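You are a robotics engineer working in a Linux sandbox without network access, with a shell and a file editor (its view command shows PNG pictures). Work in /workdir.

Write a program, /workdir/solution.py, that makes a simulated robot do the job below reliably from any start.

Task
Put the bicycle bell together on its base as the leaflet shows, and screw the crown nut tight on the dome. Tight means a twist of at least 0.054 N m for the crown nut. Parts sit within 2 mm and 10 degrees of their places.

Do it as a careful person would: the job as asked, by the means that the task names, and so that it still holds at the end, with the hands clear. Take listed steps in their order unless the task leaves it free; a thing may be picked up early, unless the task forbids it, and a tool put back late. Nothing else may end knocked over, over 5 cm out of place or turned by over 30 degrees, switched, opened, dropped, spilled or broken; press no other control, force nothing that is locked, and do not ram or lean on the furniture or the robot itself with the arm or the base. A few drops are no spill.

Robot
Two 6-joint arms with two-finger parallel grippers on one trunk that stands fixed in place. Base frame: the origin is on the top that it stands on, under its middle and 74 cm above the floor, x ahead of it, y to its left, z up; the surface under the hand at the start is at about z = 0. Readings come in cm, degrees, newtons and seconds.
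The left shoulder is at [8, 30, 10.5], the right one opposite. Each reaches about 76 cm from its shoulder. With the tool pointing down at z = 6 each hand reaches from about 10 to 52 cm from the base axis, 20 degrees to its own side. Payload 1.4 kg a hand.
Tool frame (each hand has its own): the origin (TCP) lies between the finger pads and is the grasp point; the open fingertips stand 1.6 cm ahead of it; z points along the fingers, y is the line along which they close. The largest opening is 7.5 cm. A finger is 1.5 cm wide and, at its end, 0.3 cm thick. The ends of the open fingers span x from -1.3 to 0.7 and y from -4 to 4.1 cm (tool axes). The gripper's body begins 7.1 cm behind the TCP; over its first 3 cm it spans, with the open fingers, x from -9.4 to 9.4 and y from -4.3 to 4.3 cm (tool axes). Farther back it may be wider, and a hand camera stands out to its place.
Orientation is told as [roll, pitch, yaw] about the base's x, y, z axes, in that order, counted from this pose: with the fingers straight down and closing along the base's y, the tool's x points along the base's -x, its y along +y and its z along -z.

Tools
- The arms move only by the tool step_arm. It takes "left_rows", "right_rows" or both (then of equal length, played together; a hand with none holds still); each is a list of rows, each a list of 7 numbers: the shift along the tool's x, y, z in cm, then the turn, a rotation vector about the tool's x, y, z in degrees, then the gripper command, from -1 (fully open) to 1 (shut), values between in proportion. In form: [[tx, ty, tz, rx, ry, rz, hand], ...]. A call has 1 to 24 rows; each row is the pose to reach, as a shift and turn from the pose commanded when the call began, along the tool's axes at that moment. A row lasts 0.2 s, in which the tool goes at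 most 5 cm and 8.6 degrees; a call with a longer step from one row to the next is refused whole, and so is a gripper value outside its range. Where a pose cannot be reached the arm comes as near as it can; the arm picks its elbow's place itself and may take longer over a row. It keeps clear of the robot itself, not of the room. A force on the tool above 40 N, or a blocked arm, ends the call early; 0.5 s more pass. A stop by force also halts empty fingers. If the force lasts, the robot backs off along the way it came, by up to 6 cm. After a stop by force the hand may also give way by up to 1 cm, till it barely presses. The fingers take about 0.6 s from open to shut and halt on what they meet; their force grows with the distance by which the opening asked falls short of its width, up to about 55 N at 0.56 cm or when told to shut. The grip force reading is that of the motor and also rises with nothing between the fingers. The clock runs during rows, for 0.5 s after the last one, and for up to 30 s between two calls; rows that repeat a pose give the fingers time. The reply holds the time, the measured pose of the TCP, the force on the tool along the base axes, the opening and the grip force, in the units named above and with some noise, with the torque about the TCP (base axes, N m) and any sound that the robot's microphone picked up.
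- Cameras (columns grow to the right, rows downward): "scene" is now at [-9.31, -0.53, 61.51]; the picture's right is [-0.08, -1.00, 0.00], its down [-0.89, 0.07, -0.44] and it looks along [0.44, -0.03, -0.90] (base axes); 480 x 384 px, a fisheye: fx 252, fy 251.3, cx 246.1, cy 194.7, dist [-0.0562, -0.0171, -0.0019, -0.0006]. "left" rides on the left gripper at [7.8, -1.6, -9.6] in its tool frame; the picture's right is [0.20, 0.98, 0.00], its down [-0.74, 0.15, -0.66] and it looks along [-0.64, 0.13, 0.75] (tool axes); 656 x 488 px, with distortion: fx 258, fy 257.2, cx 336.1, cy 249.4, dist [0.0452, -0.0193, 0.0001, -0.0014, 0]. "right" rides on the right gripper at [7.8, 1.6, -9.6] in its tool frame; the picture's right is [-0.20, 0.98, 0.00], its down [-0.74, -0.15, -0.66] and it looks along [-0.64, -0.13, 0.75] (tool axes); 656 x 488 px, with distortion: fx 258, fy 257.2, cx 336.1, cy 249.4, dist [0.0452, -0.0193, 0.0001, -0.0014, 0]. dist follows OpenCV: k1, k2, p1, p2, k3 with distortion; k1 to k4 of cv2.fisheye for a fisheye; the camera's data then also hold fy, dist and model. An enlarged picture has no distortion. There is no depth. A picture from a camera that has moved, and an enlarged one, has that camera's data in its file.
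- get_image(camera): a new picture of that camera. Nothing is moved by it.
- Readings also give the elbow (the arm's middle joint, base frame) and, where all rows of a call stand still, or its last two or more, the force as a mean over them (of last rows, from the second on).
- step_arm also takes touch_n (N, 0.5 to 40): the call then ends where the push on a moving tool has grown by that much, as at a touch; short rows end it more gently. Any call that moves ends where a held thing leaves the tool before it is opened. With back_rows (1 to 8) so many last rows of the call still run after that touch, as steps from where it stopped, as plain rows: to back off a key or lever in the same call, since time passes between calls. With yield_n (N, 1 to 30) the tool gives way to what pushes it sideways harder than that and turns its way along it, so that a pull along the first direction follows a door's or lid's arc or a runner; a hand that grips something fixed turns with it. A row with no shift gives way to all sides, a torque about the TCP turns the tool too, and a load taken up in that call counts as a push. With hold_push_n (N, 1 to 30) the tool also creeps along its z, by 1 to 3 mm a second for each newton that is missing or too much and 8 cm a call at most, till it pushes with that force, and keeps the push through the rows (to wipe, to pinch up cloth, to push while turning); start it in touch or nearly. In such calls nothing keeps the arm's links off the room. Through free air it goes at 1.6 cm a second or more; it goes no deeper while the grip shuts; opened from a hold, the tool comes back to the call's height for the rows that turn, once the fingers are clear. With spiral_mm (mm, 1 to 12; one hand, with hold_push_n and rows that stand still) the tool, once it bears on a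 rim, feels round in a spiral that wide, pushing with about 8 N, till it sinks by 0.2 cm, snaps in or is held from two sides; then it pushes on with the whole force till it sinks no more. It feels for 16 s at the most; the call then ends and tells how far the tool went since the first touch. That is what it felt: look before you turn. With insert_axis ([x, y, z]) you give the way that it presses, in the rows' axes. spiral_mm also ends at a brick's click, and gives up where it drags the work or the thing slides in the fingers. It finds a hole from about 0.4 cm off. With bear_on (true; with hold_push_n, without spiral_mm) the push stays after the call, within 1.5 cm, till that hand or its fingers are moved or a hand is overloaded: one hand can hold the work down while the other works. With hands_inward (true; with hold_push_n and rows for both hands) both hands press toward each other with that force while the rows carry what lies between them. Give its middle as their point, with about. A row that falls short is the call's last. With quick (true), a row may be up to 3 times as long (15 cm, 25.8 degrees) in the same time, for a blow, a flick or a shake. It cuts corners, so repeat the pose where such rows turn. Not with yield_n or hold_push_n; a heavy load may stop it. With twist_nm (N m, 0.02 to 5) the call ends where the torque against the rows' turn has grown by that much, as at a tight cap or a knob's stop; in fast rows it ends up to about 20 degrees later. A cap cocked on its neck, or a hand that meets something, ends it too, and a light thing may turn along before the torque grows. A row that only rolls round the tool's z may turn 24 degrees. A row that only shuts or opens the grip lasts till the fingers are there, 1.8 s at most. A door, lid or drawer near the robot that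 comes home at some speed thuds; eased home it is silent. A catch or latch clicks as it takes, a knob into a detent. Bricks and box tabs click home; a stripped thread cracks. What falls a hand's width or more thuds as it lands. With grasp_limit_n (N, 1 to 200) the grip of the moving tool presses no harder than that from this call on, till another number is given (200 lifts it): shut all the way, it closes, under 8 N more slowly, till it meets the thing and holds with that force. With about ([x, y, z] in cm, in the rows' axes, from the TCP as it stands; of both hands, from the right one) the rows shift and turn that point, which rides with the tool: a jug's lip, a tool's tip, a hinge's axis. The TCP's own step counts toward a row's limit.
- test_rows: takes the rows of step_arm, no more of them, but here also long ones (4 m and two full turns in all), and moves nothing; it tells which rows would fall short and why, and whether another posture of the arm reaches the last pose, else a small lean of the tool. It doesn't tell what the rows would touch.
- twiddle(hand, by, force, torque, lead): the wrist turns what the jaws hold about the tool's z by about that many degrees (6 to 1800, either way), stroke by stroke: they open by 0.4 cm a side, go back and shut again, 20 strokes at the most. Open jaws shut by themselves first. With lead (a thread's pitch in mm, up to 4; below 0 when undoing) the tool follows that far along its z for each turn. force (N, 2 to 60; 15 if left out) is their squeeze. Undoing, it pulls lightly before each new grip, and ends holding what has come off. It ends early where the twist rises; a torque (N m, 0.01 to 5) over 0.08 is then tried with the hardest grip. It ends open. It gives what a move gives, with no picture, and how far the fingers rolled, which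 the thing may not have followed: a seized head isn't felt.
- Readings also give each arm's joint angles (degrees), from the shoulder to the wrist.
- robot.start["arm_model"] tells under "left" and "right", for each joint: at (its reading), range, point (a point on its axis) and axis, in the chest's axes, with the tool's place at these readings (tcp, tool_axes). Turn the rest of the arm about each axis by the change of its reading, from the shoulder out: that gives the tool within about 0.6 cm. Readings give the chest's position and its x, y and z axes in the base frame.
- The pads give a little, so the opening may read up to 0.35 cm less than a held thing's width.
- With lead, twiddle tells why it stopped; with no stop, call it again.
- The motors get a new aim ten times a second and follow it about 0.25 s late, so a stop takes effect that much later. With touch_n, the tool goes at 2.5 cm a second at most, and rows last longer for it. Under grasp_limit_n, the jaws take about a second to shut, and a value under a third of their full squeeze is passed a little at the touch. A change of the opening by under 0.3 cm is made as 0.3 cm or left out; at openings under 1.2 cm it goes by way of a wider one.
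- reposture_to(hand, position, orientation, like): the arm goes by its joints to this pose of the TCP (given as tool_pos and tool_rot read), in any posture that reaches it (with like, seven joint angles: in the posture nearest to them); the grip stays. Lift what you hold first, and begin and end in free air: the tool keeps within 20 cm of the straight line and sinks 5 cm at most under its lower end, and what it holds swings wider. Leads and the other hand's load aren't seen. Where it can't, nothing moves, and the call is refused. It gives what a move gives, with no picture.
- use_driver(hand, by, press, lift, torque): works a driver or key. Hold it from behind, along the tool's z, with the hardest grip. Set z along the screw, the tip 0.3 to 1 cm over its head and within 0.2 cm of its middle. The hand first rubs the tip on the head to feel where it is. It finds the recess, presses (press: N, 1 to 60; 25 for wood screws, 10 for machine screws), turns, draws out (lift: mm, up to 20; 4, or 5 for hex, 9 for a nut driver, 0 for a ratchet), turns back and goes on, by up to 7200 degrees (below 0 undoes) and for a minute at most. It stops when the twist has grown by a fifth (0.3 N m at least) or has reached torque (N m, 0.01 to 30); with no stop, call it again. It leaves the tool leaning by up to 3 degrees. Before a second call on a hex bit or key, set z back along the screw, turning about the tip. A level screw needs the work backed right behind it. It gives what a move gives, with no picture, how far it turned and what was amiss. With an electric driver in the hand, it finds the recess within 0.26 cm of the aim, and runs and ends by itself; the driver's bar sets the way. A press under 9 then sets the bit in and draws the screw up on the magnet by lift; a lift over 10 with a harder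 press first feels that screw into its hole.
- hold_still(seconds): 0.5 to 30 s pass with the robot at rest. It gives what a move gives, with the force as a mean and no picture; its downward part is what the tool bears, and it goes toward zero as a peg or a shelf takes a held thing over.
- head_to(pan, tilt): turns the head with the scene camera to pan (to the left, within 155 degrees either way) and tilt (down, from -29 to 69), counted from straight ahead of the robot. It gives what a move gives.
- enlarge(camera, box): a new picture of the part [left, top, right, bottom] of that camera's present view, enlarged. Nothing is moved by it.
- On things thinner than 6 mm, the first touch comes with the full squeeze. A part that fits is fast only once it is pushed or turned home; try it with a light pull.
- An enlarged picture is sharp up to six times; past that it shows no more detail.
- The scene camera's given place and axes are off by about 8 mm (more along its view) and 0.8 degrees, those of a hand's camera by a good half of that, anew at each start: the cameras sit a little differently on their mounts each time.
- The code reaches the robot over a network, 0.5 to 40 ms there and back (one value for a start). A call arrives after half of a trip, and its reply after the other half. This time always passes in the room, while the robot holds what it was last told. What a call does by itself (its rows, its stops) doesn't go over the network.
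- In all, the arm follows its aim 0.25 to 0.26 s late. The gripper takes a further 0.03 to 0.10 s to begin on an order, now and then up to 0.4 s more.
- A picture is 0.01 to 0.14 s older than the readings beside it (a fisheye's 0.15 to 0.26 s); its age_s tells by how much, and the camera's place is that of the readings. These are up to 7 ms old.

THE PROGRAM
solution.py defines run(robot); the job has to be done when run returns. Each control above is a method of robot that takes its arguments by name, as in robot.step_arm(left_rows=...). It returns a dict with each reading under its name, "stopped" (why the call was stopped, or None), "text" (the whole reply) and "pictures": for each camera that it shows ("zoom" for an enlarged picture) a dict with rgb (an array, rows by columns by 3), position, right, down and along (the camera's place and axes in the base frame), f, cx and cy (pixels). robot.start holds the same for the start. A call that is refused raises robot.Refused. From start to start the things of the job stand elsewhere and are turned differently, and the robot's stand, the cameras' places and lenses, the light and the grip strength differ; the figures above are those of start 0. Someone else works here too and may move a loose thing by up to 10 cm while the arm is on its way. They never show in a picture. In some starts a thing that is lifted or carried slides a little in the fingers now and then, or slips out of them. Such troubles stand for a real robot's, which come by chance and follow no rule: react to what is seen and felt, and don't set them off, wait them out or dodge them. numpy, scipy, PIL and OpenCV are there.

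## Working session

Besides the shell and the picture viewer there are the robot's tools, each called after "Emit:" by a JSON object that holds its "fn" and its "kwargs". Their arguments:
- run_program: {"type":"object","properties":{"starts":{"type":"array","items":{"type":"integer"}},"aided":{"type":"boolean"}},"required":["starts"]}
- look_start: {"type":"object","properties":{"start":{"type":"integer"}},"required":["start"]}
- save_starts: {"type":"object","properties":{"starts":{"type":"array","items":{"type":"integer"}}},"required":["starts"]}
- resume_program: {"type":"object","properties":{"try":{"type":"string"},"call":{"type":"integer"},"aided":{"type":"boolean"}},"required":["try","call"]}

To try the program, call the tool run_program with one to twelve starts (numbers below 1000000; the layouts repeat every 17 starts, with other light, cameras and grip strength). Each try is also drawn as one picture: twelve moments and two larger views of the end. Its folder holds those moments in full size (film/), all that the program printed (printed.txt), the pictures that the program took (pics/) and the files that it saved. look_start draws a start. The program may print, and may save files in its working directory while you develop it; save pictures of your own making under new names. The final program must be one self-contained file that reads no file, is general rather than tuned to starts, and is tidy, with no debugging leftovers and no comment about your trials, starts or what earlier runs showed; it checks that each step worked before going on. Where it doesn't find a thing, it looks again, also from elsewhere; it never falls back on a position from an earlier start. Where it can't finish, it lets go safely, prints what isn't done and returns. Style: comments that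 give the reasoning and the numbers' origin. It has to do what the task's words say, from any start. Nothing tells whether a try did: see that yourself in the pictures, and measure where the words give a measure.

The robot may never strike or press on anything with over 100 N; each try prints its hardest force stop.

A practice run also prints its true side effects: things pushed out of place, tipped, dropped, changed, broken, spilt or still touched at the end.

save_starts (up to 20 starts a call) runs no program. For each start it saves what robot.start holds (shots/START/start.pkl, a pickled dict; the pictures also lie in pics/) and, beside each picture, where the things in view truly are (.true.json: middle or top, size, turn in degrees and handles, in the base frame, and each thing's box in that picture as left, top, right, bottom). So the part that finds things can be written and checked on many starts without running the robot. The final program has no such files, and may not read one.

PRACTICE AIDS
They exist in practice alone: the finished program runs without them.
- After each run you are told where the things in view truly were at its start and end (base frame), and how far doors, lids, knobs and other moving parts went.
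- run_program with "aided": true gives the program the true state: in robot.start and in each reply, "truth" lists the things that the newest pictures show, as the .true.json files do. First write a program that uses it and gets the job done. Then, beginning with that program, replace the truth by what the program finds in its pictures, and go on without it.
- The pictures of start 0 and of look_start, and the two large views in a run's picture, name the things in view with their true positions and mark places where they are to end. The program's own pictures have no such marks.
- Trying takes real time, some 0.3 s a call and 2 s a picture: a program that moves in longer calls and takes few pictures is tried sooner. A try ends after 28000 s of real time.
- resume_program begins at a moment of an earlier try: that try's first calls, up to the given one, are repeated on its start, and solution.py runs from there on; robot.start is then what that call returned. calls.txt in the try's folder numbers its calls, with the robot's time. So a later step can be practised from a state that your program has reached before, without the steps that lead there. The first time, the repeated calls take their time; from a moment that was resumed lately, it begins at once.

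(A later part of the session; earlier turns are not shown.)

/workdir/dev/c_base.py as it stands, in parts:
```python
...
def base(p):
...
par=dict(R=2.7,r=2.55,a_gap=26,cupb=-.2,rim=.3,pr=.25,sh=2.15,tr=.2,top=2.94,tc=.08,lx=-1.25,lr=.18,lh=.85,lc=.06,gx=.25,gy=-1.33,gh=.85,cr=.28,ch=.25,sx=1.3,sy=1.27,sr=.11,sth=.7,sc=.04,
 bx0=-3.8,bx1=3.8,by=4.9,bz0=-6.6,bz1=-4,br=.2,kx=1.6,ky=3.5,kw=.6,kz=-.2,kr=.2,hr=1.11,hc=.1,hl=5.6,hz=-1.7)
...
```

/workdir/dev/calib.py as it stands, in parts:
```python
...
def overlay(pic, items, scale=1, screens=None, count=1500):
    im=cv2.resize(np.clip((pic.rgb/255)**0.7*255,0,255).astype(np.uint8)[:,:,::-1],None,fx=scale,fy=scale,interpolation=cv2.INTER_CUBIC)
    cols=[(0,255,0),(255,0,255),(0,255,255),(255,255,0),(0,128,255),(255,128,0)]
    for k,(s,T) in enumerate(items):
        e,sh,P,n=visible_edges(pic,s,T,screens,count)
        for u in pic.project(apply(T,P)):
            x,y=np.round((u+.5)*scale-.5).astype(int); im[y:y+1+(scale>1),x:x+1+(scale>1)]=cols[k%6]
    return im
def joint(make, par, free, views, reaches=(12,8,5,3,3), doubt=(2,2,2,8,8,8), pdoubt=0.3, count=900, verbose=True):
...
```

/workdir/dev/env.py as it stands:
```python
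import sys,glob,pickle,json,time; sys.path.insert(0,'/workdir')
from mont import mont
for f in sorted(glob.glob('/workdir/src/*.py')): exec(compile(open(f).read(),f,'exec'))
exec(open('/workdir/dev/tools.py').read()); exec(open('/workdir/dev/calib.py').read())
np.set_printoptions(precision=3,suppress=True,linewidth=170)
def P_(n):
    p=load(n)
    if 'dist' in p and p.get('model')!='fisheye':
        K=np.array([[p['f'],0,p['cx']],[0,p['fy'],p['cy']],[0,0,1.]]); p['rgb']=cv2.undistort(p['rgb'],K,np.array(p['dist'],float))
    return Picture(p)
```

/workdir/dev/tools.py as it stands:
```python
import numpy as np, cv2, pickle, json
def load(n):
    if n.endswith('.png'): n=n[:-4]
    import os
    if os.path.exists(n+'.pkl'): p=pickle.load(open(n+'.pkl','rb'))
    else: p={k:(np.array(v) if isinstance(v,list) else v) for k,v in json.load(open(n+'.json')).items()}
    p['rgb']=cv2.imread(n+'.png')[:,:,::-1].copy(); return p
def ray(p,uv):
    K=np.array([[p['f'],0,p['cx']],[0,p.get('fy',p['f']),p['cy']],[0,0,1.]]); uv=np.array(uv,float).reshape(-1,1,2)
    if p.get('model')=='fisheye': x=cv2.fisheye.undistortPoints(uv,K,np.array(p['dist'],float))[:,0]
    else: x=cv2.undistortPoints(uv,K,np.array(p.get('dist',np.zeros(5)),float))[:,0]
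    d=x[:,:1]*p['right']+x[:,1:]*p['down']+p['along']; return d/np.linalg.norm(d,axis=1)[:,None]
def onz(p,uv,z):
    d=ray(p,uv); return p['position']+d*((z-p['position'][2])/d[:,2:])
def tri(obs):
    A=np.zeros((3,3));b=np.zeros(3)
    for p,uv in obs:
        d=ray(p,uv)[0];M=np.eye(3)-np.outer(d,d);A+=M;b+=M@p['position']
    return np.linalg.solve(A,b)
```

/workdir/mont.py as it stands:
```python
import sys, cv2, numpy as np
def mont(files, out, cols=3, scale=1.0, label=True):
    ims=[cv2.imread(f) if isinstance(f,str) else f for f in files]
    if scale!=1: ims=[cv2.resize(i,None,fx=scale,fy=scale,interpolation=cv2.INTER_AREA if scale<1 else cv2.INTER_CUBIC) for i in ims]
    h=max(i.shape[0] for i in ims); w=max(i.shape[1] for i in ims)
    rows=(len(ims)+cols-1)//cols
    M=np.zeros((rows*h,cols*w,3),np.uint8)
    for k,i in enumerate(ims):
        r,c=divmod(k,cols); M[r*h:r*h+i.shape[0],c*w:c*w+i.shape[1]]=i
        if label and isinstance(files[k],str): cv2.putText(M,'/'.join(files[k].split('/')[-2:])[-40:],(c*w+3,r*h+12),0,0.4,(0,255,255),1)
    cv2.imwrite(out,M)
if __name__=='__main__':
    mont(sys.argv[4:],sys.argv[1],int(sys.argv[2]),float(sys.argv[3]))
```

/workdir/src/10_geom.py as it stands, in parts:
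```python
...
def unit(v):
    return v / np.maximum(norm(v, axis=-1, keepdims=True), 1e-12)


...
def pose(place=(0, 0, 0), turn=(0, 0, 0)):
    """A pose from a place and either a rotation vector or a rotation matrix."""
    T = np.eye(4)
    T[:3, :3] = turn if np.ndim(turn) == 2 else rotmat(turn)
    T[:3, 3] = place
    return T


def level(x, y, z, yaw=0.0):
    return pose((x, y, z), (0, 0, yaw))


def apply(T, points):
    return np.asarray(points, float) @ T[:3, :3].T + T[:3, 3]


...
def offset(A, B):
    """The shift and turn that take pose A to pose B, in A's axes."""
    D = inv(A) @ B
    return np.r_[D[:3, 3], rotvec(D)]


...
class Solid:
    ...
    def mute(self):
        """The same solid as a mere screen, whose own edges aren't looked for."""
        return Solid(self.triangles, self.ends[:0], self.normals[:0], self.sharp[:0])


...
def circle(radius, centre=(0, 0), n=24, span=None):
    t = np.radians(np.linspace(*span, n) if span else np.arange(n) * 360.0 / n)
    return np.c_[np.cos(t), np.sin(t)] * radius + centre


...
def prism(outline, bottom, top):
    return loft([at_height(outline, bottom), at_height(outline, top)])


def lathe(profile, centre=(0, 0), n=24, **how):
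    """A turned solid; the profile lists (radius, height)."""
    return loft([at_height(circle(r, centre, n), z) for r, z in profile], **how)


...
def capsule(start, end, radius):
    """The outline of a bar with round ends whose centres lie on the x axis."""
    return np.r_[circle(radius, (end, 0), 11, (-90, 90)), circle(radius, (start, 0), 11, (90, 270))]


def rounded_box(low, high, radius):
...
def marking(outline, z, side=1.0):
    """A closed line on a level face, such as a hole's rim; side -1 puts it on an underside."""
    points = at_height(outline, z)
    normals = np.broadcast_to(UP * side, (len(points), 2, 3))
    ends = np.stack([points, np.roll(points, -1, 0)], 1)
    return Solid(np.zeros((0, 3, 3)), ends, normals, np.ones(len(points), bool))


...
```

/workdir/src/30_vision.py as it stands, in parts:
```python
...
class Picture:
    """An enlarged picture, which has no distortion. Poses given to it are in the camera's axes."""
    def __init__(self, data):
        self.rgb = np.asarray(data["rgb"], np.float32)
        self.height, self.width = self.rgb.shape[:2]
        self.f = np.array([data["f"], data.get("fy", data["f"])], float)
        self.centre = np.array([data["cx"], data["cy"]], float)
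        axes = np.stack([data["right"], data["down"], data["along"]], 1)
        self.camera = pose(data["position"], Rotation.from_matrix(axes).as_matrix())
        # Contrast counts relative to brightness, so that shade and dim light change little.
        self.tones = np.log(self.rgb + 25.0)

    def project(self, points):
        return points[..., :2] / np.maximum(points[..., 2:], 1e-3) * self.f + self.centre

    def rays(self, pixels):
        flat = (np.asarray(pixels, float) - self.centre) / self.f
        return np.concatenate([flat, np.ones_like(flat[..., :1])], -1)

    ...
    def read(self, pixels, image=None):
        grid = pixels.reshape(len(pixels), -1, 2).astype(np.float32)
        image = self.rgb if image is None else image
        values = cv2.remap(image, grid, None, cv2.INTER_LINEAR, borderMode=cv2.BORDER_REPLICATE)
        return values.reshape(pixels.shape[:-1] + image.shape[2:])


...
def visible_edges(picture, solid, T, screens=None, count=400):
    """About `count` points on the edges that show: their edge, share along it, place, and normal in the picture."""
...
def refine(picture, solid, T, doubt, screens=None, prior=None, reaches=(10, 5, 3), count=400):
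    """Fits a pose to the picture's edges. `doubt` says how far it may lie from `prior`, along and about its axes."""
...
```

View /workdir/pics/m.png

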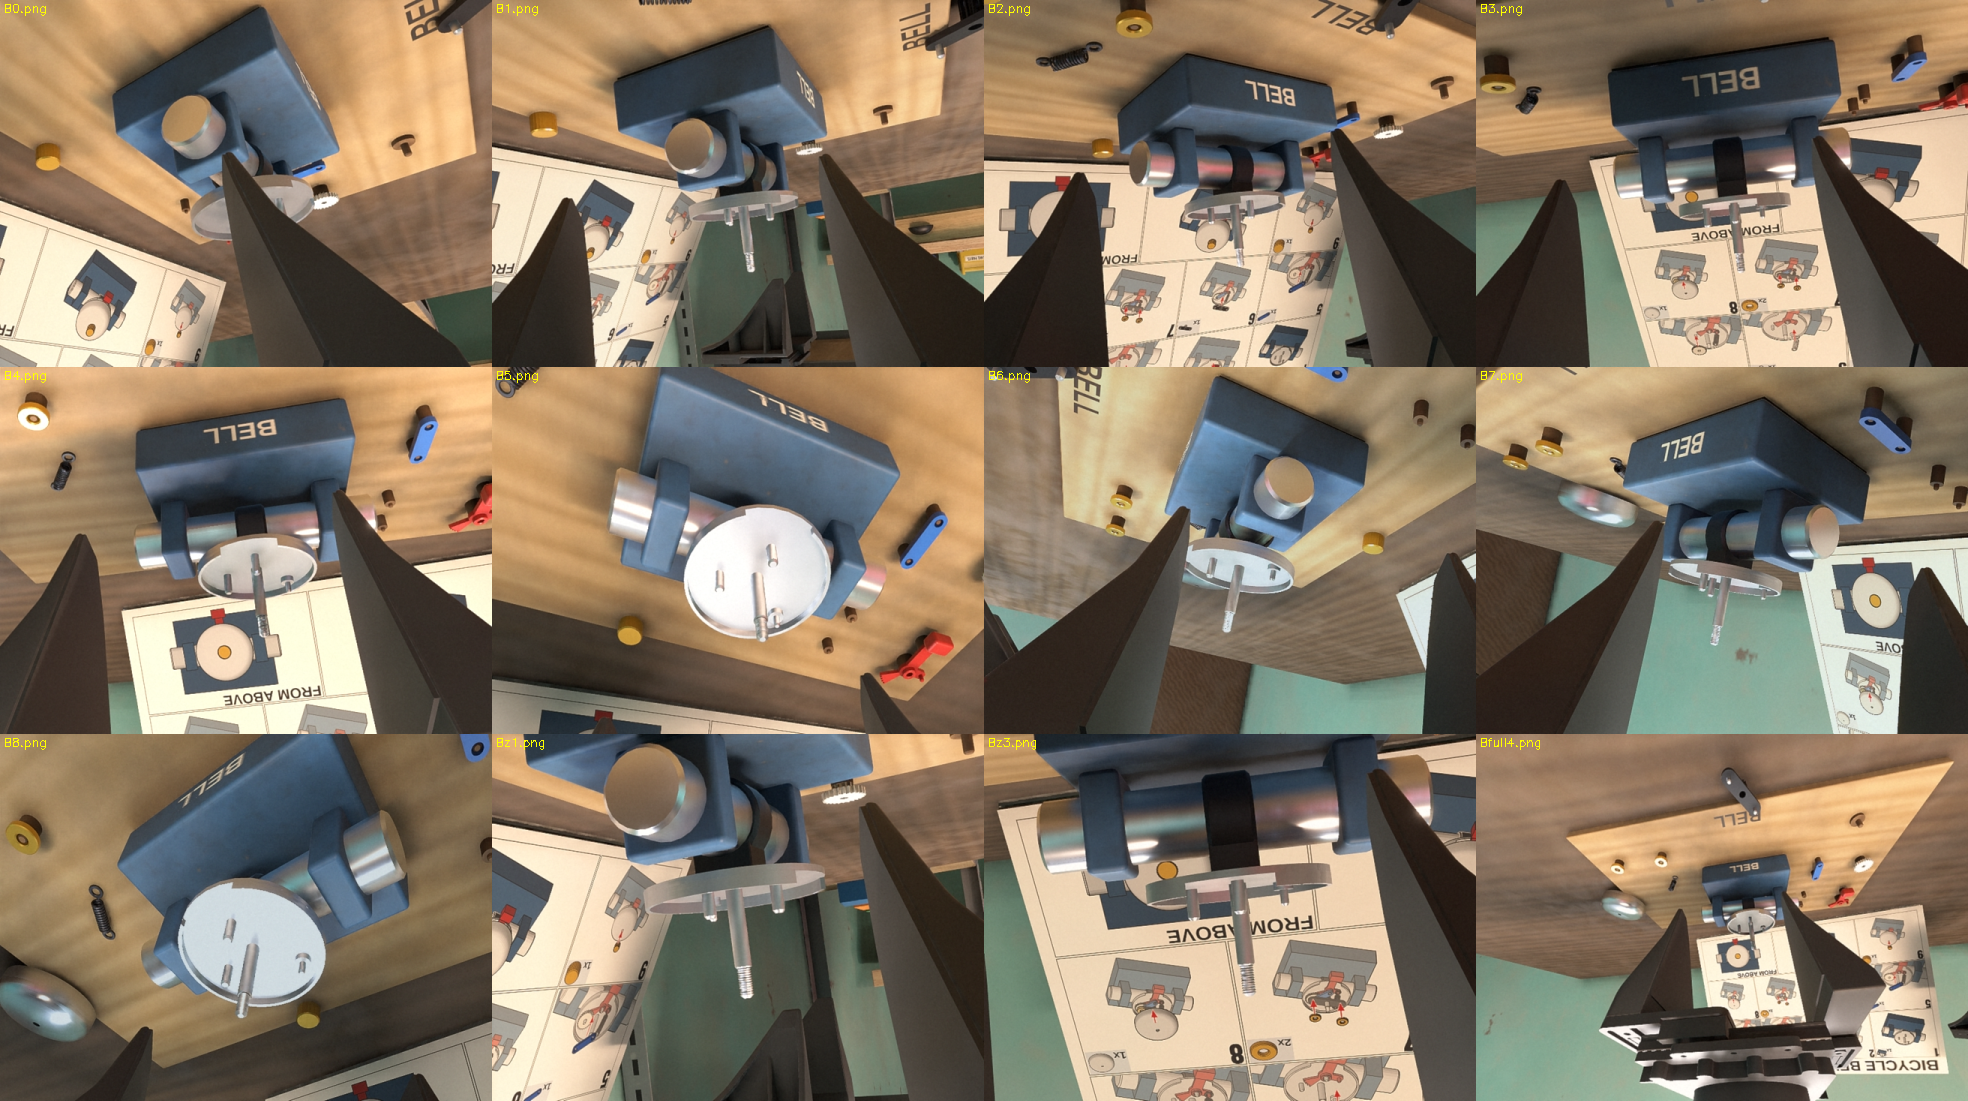

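View /workdir/pics/m2.png

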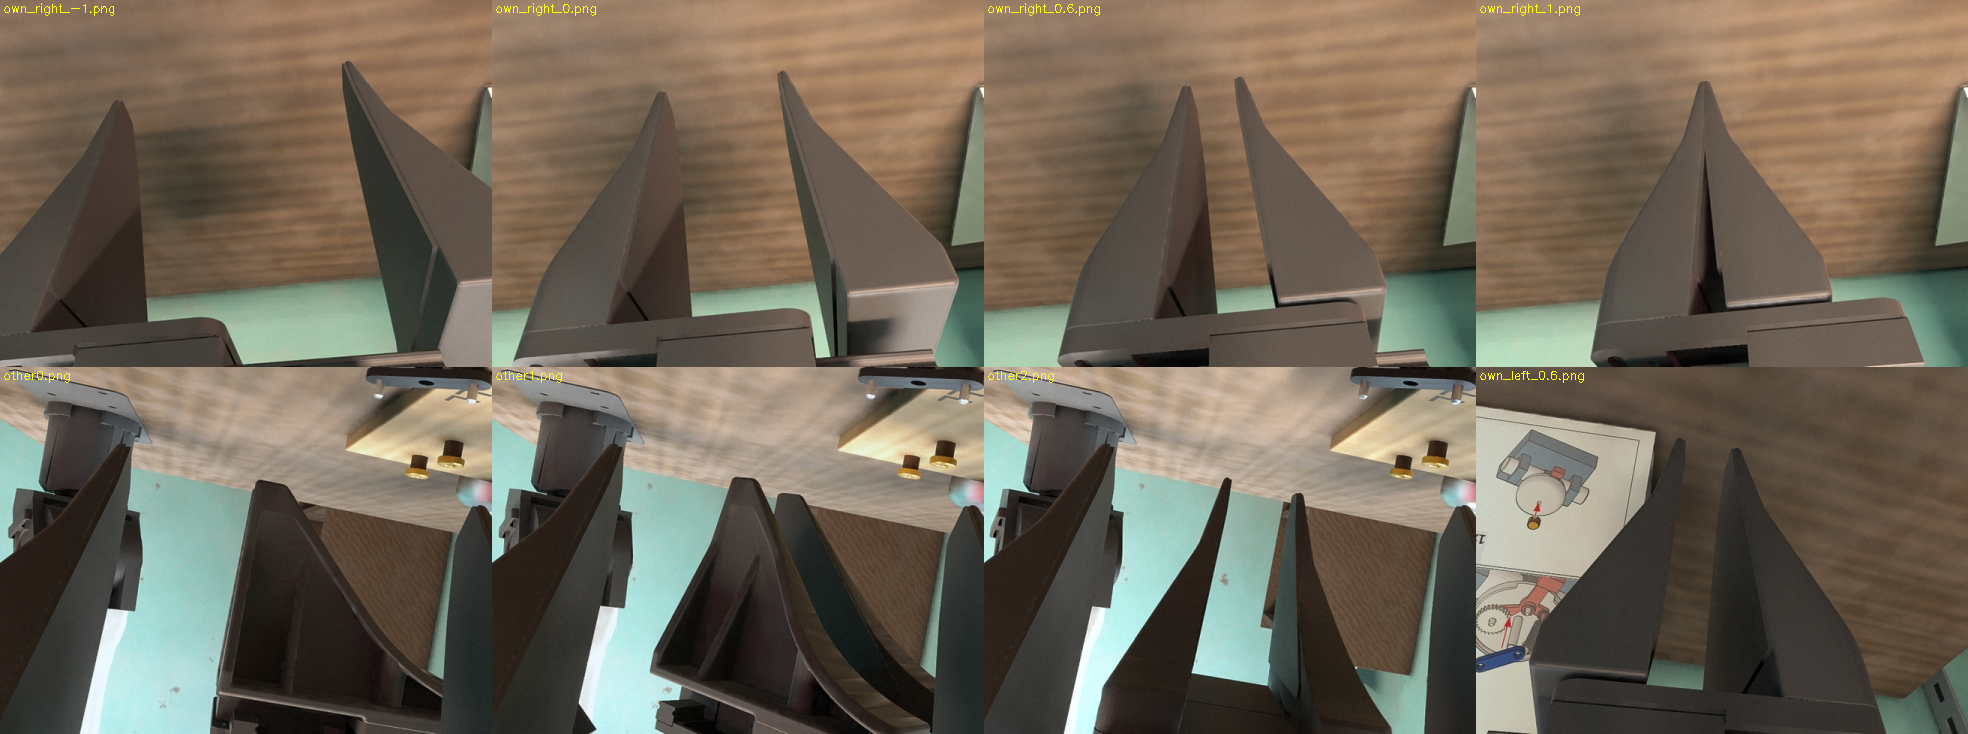

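```bash
cd /workdir; cat >> src/30_vision.py <<'EOF'


def edge_maps(picture, shrink):
    """For eight directions, how clearly an edge with that normal passes each pixel of the shrunken picture."""
    if shrink not in picture.maps:
        small = cv2.resize(picture.rgb, None, fx=1 / shrink, fy=1 / shrink, interpolation=cv2.INTER_AREA)
        tones = np.log(cv2.GaussianBlur(small, (0, 0), 0.7) + 25.0)
        du, dv = (cv2.Sobel(tones, -1, *d, scale=0.25) for d in ((1, 0), (0, 1)))
        power = (du * du + dv * dv).sum(2) + 1e-9
        clear = np.clip((np.sqrt(power) - 0.04) / 0.2, 0, 1)
        maps = []
        for angle in np.arange(8) * np.pi / 8:
            share = ((du * np.cos(angle) + dv * np.sin(angle)) ** 2).sum(2) / power
            response = (clear * share ** 4).astype(np.float32)
            # Less the surroundings' mean, so that a patch full of edges doesn't match everything.
            maps.append(cv2.GaussianBlur(response, (0, 0), 0.8) - 0.7 * cv2.blur(response, (13, 13)))
        picture.maps[shrink] = maps
    return picture.maps[shrink]


def sweep(picture, solid, T, radius, screens=None, shrink=3, peaks=2):
    """Slides the solid's edges over the picture by up to `radius` pixels; gives the best scores and shifts."""
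    _, _, points, across = visible_edges(picture, solid, T, screens, 200)
    if len(points) < 12:
        return []
    r = int(radius / shrink) + 1
    maps = [np.pad(m, r + 1) for m in edge_maps(picture, shrink)]
    cells = np.round((picture.project(apply(T, points)) + 0.5) / shrink - 0.5).astype(int) + 1
    bins = np.round(np.arctan2(across[:, 1], across[:, 0]) * 8 / np.pi).astype(int) % 8
    score = sum(maps[k][v:v + 2 * r + 1, u:u + 2 * r + 1] for (u, v), k in zip(cells, bins)) / len(points)
    v, u = np.nonzero(score >= cv2.dilate(score, np.ones((5, 5))))
    best = np.argsort(-score[v, u])[:peaks]
    return [(float(score[v[k], u[k]]), (np.array([u[k], v[k]]) - r) * float(shrink)) for k in best]


def swung(picture, T, shift):
    """The pose as it is when the camera turns so that the solid moves by `shift` pixels."""
    before = unit(T[:3, 3])
    after = unit(picture.rays(picture.project(T[:3, 3]) + shift))
    return pose(turn=np.degrees(np.cross(before, after))) @ T
EOF
python3 - <<'EOF'
import re
s=open('/workdir/src/30_vision.py').read()
s=s.replace('''        # Contrast counts relative to brightness, so that shade and dim light change little.
        self.tones = np.log(self.rgb + 25.0)
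''','''        self.maps = {}
''')
open('/workdir/src/30_vision.py','w').write(s)
EOF
cat >> dev/calib.py <<'EOF'
def coarse(pic,S,T,radius=90,screens=None,spins=(-4,0,4),scales=(.95,1,1.05),doubt=(1,1,1,5,5,5),top=4):
    c=[]
    for a in spins:
        for k in scales:
            Q=pose(turn=unit(T[:3,3])*a)@T; Q[:3,3]*=k
            c+=[(s,swung(pic,Q,d)) for s,d in sweep(pic,S,Q,radius,screens)]
    c.sort(key=lambda x:-x[0])
    f=[refine(pic,S,Q,doubt,screens,reaches=(16,10,5,3)) for s,Q in c[:top]]
    return max(f,key=lambda x:x.support)
EOF
cat > dev/c_base2.py <<'EOF'
src=open('/workdir/dev/c_base.py').read().split("if __name__")[0]; exec(src)
par.update(R=2.62,r=2.5,by=4.6,kx=1.4,ky=3.65,kw=.5,kz=-.5,hz=-2.1,bz1=-4.2,bz0=-6.5,lr=.16,rim=.25)
S=base(par); views=[]
T0=pickle.load(open('dev/baseT.pkl','rb'))
for i in range(5): views.append([P_(f'runs/003_start0/z{i}'),T0[i]])
for n in [f'B{i}' for i in range(9)]+[f'Bz{i}' for i in (1,2,3,4,5,6,7,8)]:
    pic=P_('runs/005_start0/'+n); T=inv(pic.camera)@level(33,-2,7.5); t=time.time()
    f=coarse(pic,S,T); views.append([pic,f.T]); print(n,round(f.support,2),offset(T,f.T),round(time.time()-t,1))
free=[k for k in par if k not in('hl',)]
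for it in range(2): par=joint(base,par,free,views,reaches=(12,8,5,3))
pickle.dump((par,[v[1] for v in views]),open('dev/base2.pkl','wb'))
S=base(par)
mont([overlay(v[0],[(S,v[1])],count=3000) for v in [views[i] for i in (0,2,6,7,8,10,12,14,16)]],'pics/m.png',3)
EOF
time python3 dev/c_base2.py
```

```text
B0 0.42 [ 0.445  1.107 -0.36   0.34  -1.046 -1.272] 0.2
B1 0.55 [ 0.524  1.258 -0.033  1.834  1.149 -0.943] 0.2
B2 0.52 [ 0.965  0.79  -0.115  3.377  0.59  -2.204] 0.2
B3 0.47 [0.973 0.244 0.019 2.654 3.938 1.798] 0.2
B4 0.56 [ 0.997  0.202 -0.588  1.292 -1.927 -2.06 ] 0.2
B5 0.52 [ 0.463  0.78  -0.315  1.628 -2.141 -1.729] 0.2
B6 0.53 [ 0.619 -0.504 -0.485  0.382 -2.371 -0.34 ] 0.2
B7 0.49 [ 1.057 -0.536  0.038  1.055 -3.919  1.392] 0.2
B8 0.49 [ 0.469  0.003  0.179  0.335 -4.222 -0.905] 0.2
Bz1 0.45 [ 0.447  1.079 -0.013  1.464  1.245 -1.06 ] 0.2
Bz2 0.48 [ 0.246  0.223  0.032  2.399  0.607 -4.425] 0.2
Bz3 0.47 [ 0.88   0.258 -0.053  2.54  -1.46  -1.433] 0.2
Bz4 0.48 [ 0.897  0.213 -0.513  1.528 -2.053 -1.715] 0.2
Bz5 0.41 [ 0.426  0.739 -0.247  0.713 -1.498 -1.881] 0.2
Bz6 0.46 [ 0.369  0.496 -0.116  1.059 -2.086  0.896] 0.2
Bz7 0.44 [ 0.239  0.273  0.276 -0.097 -2.178  2.386] 0.2
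Bz8 0.43 [ 0.363  0.095  0.305  0.883 -1.904  0.544] 0.2
R=2.703(0.001), r=2.575(0.001), a_gap=21.900(0.079), cupb=-0.201(0.001), rim=0.347(0.001), pr=0.252(0.001), sh=2.350(0.003), tr=0.194(0.002), top=3.077(0.005), tc=0.078(0.005), lx=-1.300(0.002), lr=0.179(0.001), lh=0.934(0.003), lc=0.070(0.002), gx=0.299(0.002), gy=-1.380(0.002), gh=0.933(0.004), cr=0.303(0.002), ch=0.255(0.003), sx=1.298(0.002), sy=1.399(0.002), sr=0.128(0.002), sth=0.677(0.004), sc=0.001(0.003), bx0=-3.786(0.003), bx1=3.806(0.004), by=4.799(0.003), bz0=-6.164(0.004), bz1=-3.606(0.004), br=0.205(0.009), kx=1.400(0.002), ky=3.597(0.001), kw=0.601(0.002), kz=-0.597(0.002), kr=0.205(0.006), hr=1.109(0.001), hc=0.121(0.001), hz=-2.001(0.002)
support [0.77 0.73 0.53 0.78 0.79 0.6  0.78 0.79 0.76 0.75 0.74 0.77 0.77 0.78 0.74 0.79 0.74 0.76 0.75 0.75 0.73 0.77]
R=2.703(0.001), r=2.575(0.001), a_gap=21.860(0.081), cupb=-0.201(0.001), rim=0.347(0.001), pr=0.252(0.001), sh=2.348(0.003), tr=0.194(0.002), top=3.150(0.007), tc=0.133(0.007), lx=-1.301(0.002), lr=0.179(0.001), lh=0.933(0.003), lc=0.070(0.002), gx=0.298(0.002), gy=-1.380(0.002), gh=0.934(0.003), cr=0.304(0.002), ch=0.255(0.003), sx=1.299(0.002), sy=1.399(0.002), sr=0.127(0.002), sth=0.675(0.004), sc=0.000(0.003), bx0=-3.788(0.003), bx1=3.803(0.003), by=4.798(0.003), bz0=-6.162(0.004), bz1=-3.606(0.004), br=0.202(0.009), kx=1.402(0.002), ky=3.598(0.001), kw=0.601(0.002), kz=-0.596(0.002), kr=0.210(0.006), hr=1.109(0.001), hc=0.121(0.001), hz=-2.002(0.002)
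support [0.78 0.73 0.66 0.78 0.79 0.6  0.78 0.79 0.76 0.75 0.74 0.77 0.77 0.78 0.75 0.78 0.74 0.76 0.74 0.74 0.73 0.77]
real	0m14.787s
user	0m20.842s
sys	0m0.292s
```

View /workdir/pics/m.png

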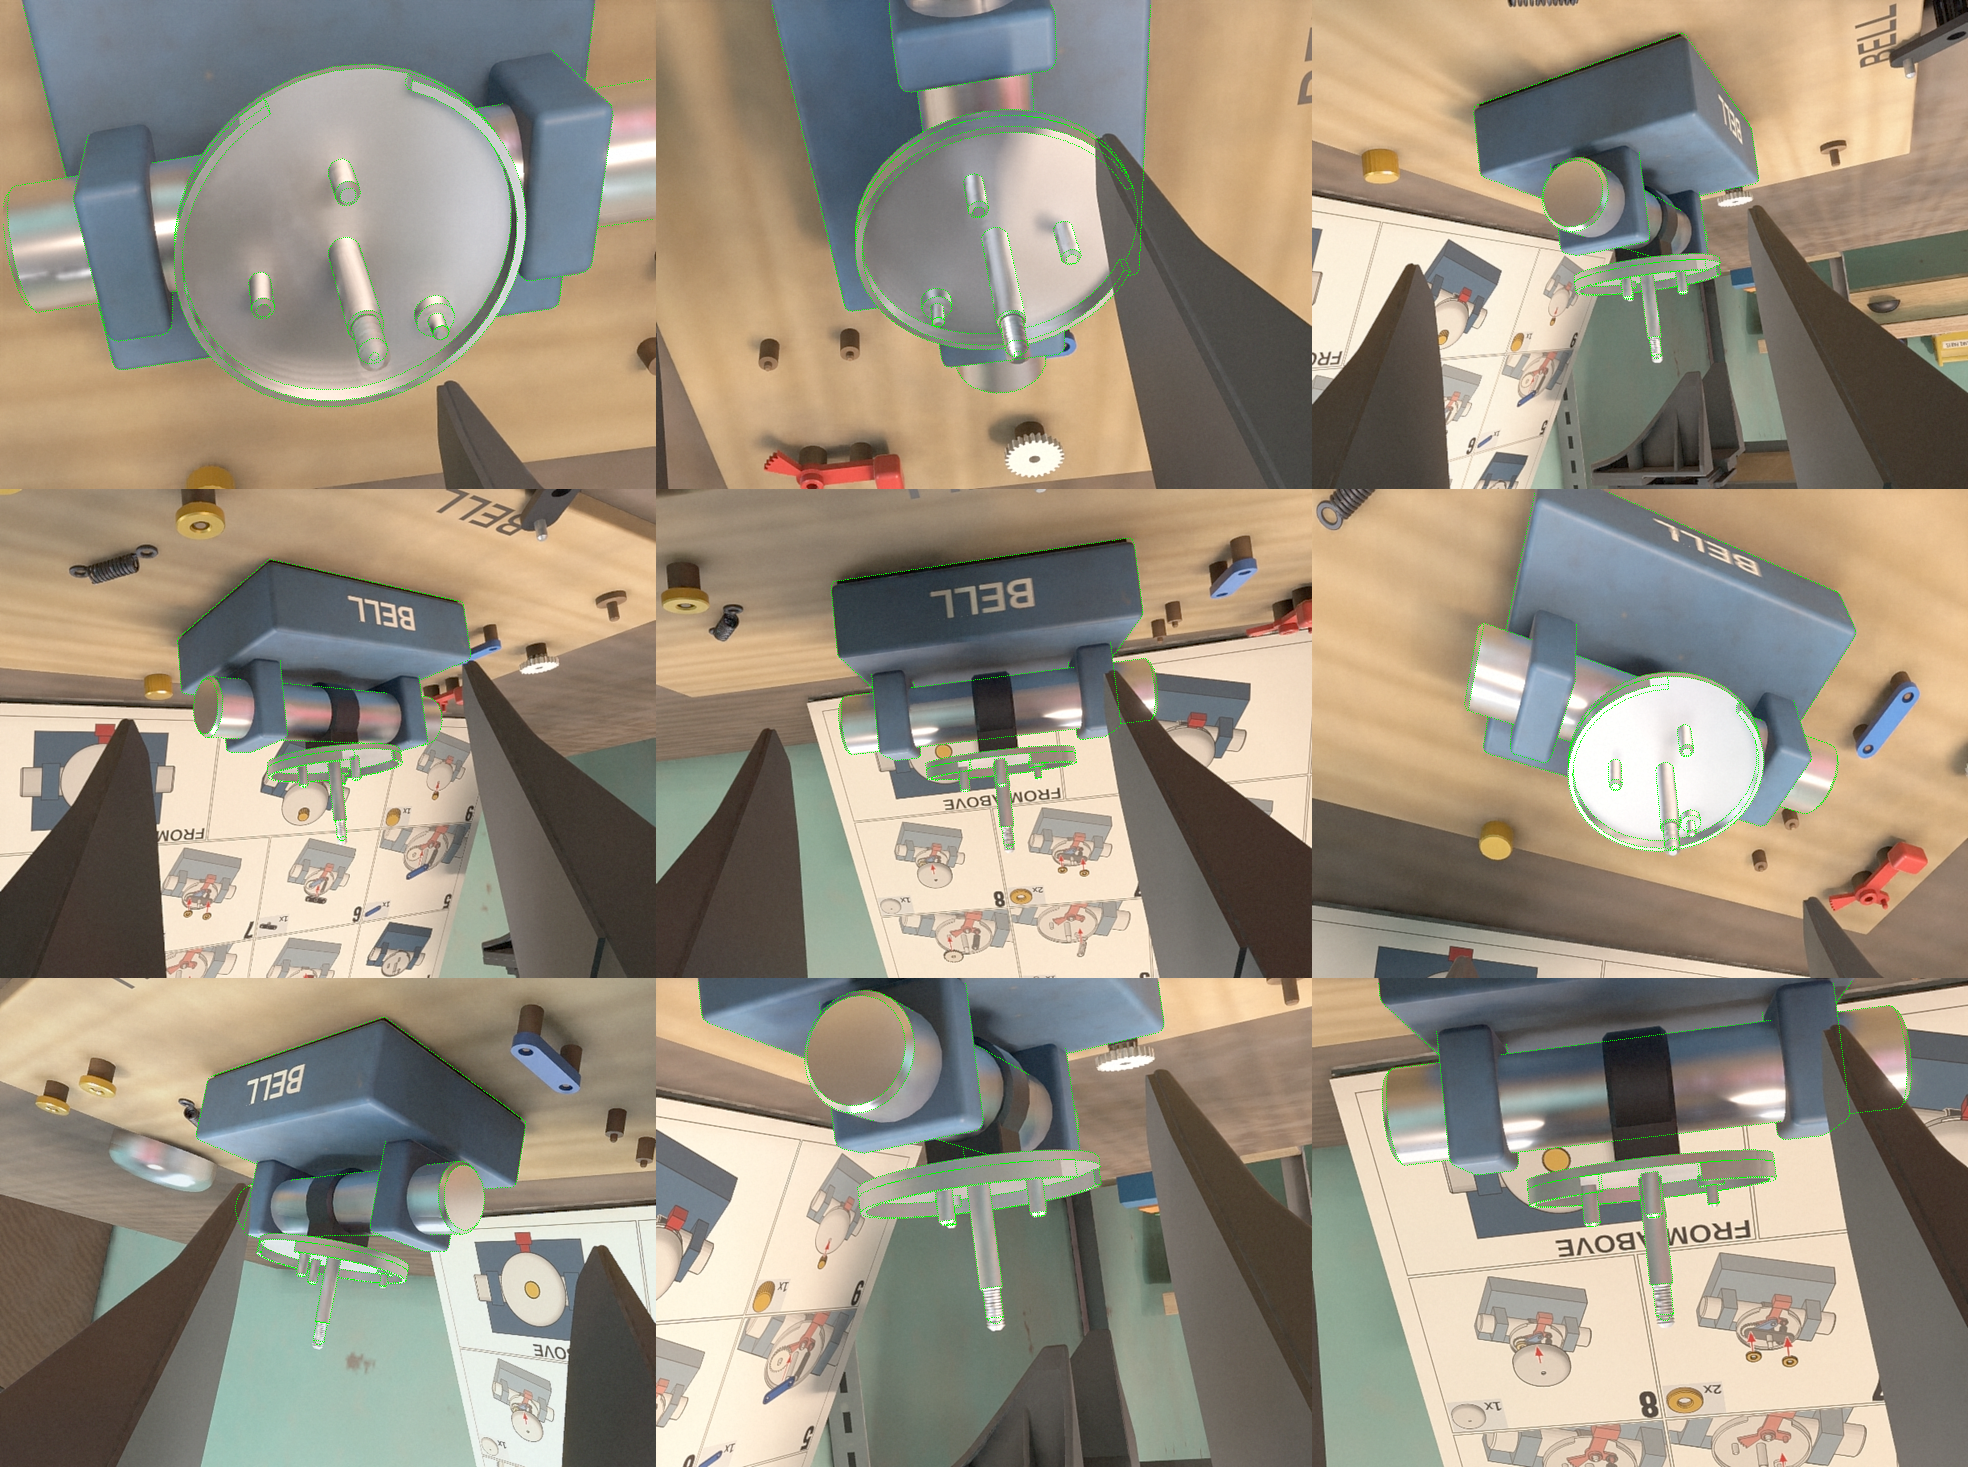

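```bash
cd /workdir; cat >> dev/calib.py <<'EOF'
def topview(pic,T,half=3,res=80,grid=.5,z=0):
    a=np.arange(-half*res,half*res)/res; X,Y=np.meshgrid(a,-a)
    im=pic.read(pic.project(apply(T,np.stack([X,Y,X*0+z],-1))))
    im=(np.clip(im/np.percentile(im,99),0,1)**.7*255).astype(np.uint8)[:,:,::-1].copy()
    if grid:
      for g in np.arange(-half,half+.01,grid):
        k=int(round((g+half)*res))
        for h in np.arange(-half,half+.01,grid):
            cv2.circle(im,(k,int(round((h+half)*res))),2 if (g==0 or h==0) else 1,(0,255,0),-1)
    return im
EOF
python3 - <<'EOF'
exec(open('/workdir/dev/env.py').read())
d='runs/004_start0/'
ims=[]
def tv(n,z,uv,yaw=0,half=3,res=100):
    p=load(d+n); c=onz(p,[uv],z)[0]; pic=Picture(p); print(n,c); return topview(pic,inv(pic.camera)@level(*c,yaw),half,res)
ims=[tv('Llever1',1.95,(355,310),half=4,res=80),tv('Rspring1',1.2,(360,275),-36,2,160),tv('Rrotor4',1.3,(367,280),-146,2.5,128)]
for n in ['Llink2','Llink4','Llink5']: ims.append(cv2.imread(d+n+'.png'))
mont(ims,'pics/m.png',3)
EOF
```

```text
Llever1 [39.448 11.877  1.95 ]
Rspring1 [ 31.767 -11.06    1.2  ]
Rrotor4 [22.489 -0.981  1.3  ]
```

View /workdir/pics/m.png

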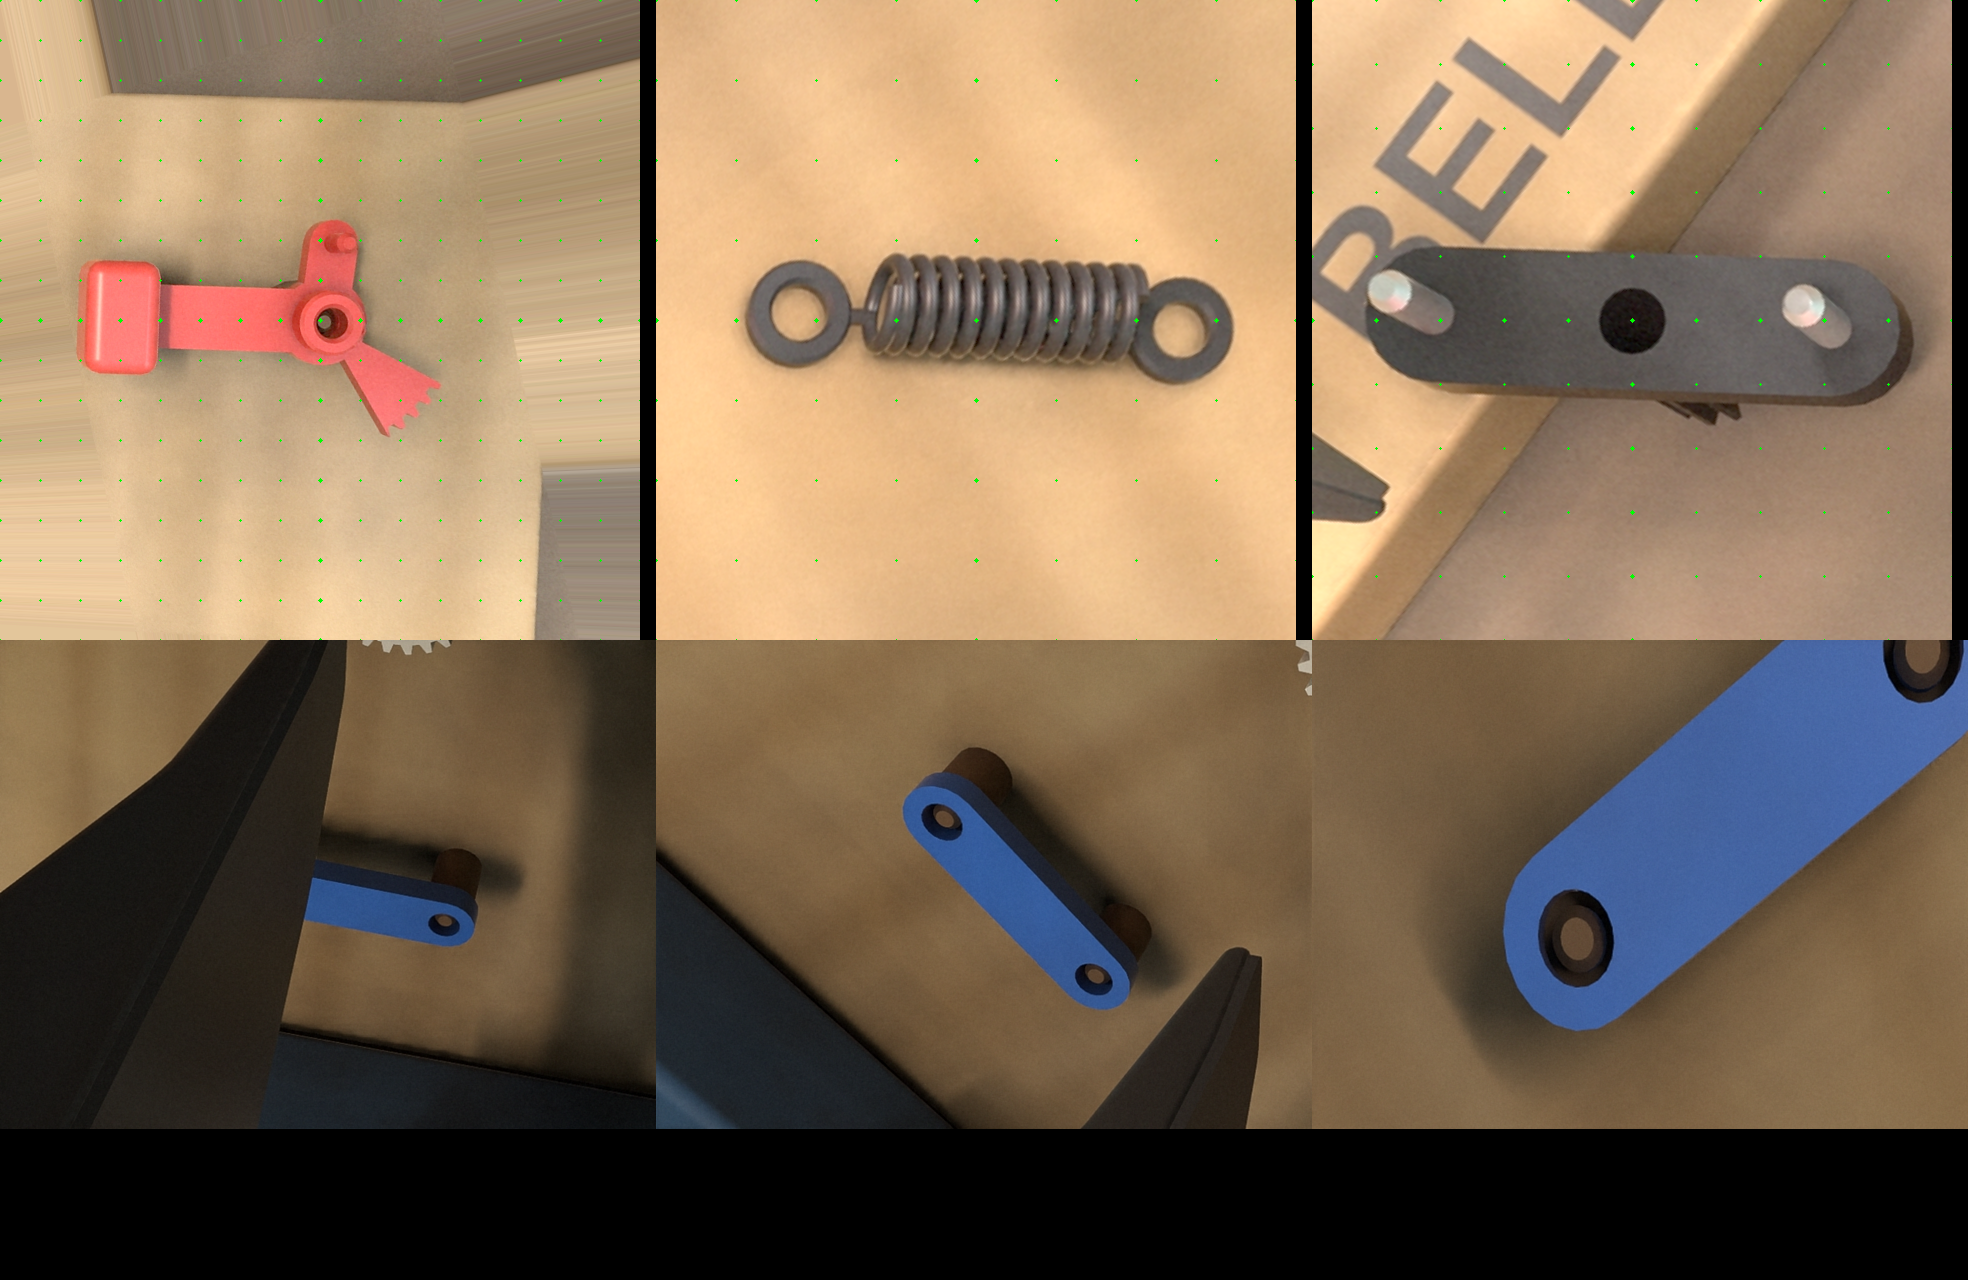

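```bash
cd /workdir; cat > dev/c_parts.py <<'EOF'
exec(open('/workdir/dev/env.py').read())
def lever(p):
    t=p['t']
    s=prism(np.array([(p['x1']-.1,-p['w']),(-.1,-p['w']),(-.1,p['w']),(p['x1']-.1,p['w'])]),0,t)
    s+=rounded_box((p['x0'],-p['pw'],p['pz0']),(p['x1'],p['pw'],p['pz1']),p['pr'])
    s+=lathe([(p['dr'],0),(p['dr'],t+.001)])+lathe([(p['hr'],t),(p['br'],t),(p['br'],p['bh']),(p['hr'],p['bh'])],hollow=True)
    d=np.hypot(p['sx'],p['sy'])
    s+=prism(capsule(0,d,p['ar']),0,t).at(level(0,0,0,np.degrees(np.arctan2(p['sy'],p['sx']))))+pin((p['sx'],p['sy']),p['sr'],t,p['sh'],p['sc'])
    teeth=cog(5,p['root'],p['tip'],p['foot'],p['crest'],p['a_0'],p['a_p'])
    s+=prism(np.r_[[(0,0)],teeth[1:-1]],0,t)
    return s
lever_par=dict(t=.25,x0=-3.1,x1=-2.1,w=.4,pw=.7,pz0=0,pz1=1,pr=.2,dr=.5,hr=.21,br=.38,bh=.6,sx=.08,sy=.97,ar=.32,sr=.11,sh=.7,sc=.04,root=1.5,tip=1.65,foot=.17,crest=.04,a_0=-59,a_p=8)
def gear(p):
    return prism(cog(24,p['root'],p['tip'],p['foot'],p['crest']),p['z0'],p['z1'])+marking(circle(p['hr']),p['z1'])
gear_par=dict(root=.8,tip=.91,foot=.13,crest=.06,z0=.3,z1=.6,hr=.2)
def link(p):
    h=p['L']/2
    return prism(capsule(-h,h,p['r']),0,p['t'])+marking(circle(p['hr'],(h,0)),p['t'])+marking(circle(p['hr'],(-h,0)),p['t'])
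link_par=dict(L=2.113,r=.4,t=.27,hr=.21)
def ring(p):
    r,R,c,h,d=p['r'],p['R'],p['c'],p['h'],p['d']
    return lathe([(r+d,0),(R-c,0),(R,c),(R,h-c),(R-c,h),(r+d,h),(r,h-d),(r,d)],n=32,hollow=True)
ring_par=dict(r=.22,R=.65,c=.05,d=.06,h=.4)
def spring(p):
    h=p['L']/2; s=lathe([(p['cr'],-p['cl']),(p['cr'],p['cl'])],n=16).at(pose((0,0,.3),(0,90,0)))
    s.sharp[:]=False
    for x in(-h,h): s+=lathe([(p['r'],.3-p['t']),(p['R'],.3-p['t']),(p['R'],.3+p['t']),(p['r'],.3+p['t'])],(x,0),hollow=True)
    return s
spring_par=dict(L=2.5,cr=.3,cl=.85,r=.175,R=.335,t=.04)
def rotor(p):
    s=prism(capsule(-p['e'],p['e'],p['r']),p['z0'],p['z1'])+marking(circle(p['hr']),p['z1'])
    for x in(-p['px'],p['px']): s+=pin((x,0),p['pr'],p['z1'],p['ph'],p['pc'])
    return s+lathe([(.5,0),(.5,p['z0'])]).mute()
rotor_par=dict(e=1.6,r=.55,z0=1.0,z1=1.3,hr=.27,px=1.6,pr=.15,ph=1.9,pc=.06)
def run(name,make,par,fixed,files,T0,show=6,radius=110,spins=(-4,0,4)):
    views=[];S=make(par)
    for n in files:
        pic=P_(n); T=inv(pic.camera)@T0; f=coarse(pic,S,T,radius,spins=spins,doubt=(1,1,1,3,3,4)); print(n[-10:],round(f.support,2),offset(T,f.T))
        if f.support>.3: views.append([pic,f.T])
    for it in range(2): par=joint(make,par,[k for k in par if k not in fixed],views,reaches=(10,6,4,3),doubt=(1,1,1,2,2,4),pdoubt=.1)
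    S=make(par); out=[]
    for v in views[:show]:
        c=v[0].project(apply(v[1],S.triangles.reshape(-1,3).mean(0))); im=overlay(v[0],[(S,v[1])],count=600)
        out.append(cv2.getRectSubPix(im,(380,380),(float(round(c[0]))+.5,float(round(c[1]))+.5)))
    return out
if __name__=='__main__':
    d='runs/004_start0/'; out=[]
    out+=run('lever',lever,lever_par,['x0'],[d+f'Llever{i}' for i in (1,0,3,4,2,5,6)],level(39.5,11.6,1.7),5)
    out+=run('gear',gear,gear_par,['tip','z1'],[d+f'Lgear{i}' for i in (0,2,4,5,6)],level(32,11.5,1.5),3,spins=(-6,-3,0,3,6))
    out+=run('link',link,link_par,['L'],[d+f'Llink{i}' for i in (4,6,2,3)],level(32,6.5,1.7),2)
    out+=run('ring',ring,ring_par,['R'],[d+f'Rring{i}' for i in (1,2,3,7)],level(26.8,-10.5,1.7),3)
    out+=run('spring',spring,spring_par,['L'],[d+f'Rspring{i}' for i in (1,2,3,0)],level(31.4,-11.3,.9,-36),3)
    out+=run('rotor',rotor,rotor_par,['px','z1'],[d+f'Rrotor{i}' for i in (4,5,6)],level(22.1,-1.4,0,-146),3)
    mont(out,'pics/m.png',5)
EOF
python3 dev/c_parts.py
```

```text
t0/Llever1 0.58 [ 0.059  0.26  -0.131  1.746 -6.02  -1.7  ]
t0/Llever0 0.57 [ 0.134  0.178  0.016  2.528 -4.353 -2.106]
t0/Llever3 0.72 [ 0.299 -0.253 -0.098  1.232 -1.771 -1.061]
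t0/Llever4 0.63 [ 0.288 -0.177  0.277  1.619 -4.121 -1.523]
t0/Llever2 0.62 [ 0.457 -0.476  0.353  0.635 -1.793 -1.884]
t0/Llever5 0.58 [-0.124  0.158 -0.07   1.737 -1.375 -1.752]
t0/Llever6 0.71 [ 0.607 -0.135  0.409  1.247 -2.615 -1.338]
t=0.256(0.002), x1=-2.190(0.003), w=0.404(0.001), pw=0.701(0.001), pz0=0.003(0.004), pz1=1.003(0.004), pr=0.203(0.004), dr=0.556(0.001), hr=0.195(0.001), br=0.397(0.001), bh=0.563(0.002), sx=0.100(0.002), sy=0.998(0.001), ar=0.303(0.001), sr=0.125(0.001), sh=0.745(0.003), sc=0.055(0.002), root=1.595(0.005), tip=1.699(0.003), foot=0.201(0.015), crest=0.059(0.008), a_0=-57.241(0.152), a_p=7.587(0.064)
support [0.76 0.78 0.84 0.82 0.76 0.81 0.81]Traceback (most recent call last):
  File "/workdir/dev/c_parts.py", line 48, in <module>
    out+=run('lever',lever,lever_par,['x0'],[d+f'Llever{i}' for i in (1,0,3,4,2,5,6)],level(39.5,11.6,1.7),5)
         ~~~^^^^^^^^^^^^^^^^^^^^^^^^^^^^^^^^^^^^^^^^^^^^^^^^^^^^^^^^^^^^^^^^^^^^^^^^^^^^^^^^^^^^^^^^^^^^^^^^^
  File "/workdir/dev/c_parts.py", line 40, in run
    for it in range(2): par=joint(make,par,[k for k in par if k not in fixed],views,reaches=(10,6,4,3),doubt=(1,1,1,2,2,4),pdoubt=.1)
                            ~~~~~^^^^^^^^^^^^^^^^^^^^^^^^^^^^^^^^^^^^^^^^^^^^^^^^^^^^^^^^^^^^^^^^^^^^^^^^^^^^^^^^^^^^^^^^^^^^^^^^^^^^
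  File "<string>", line 33, in joint
IndexError: index 699 is out of bounds for axis 0 with size 699
```

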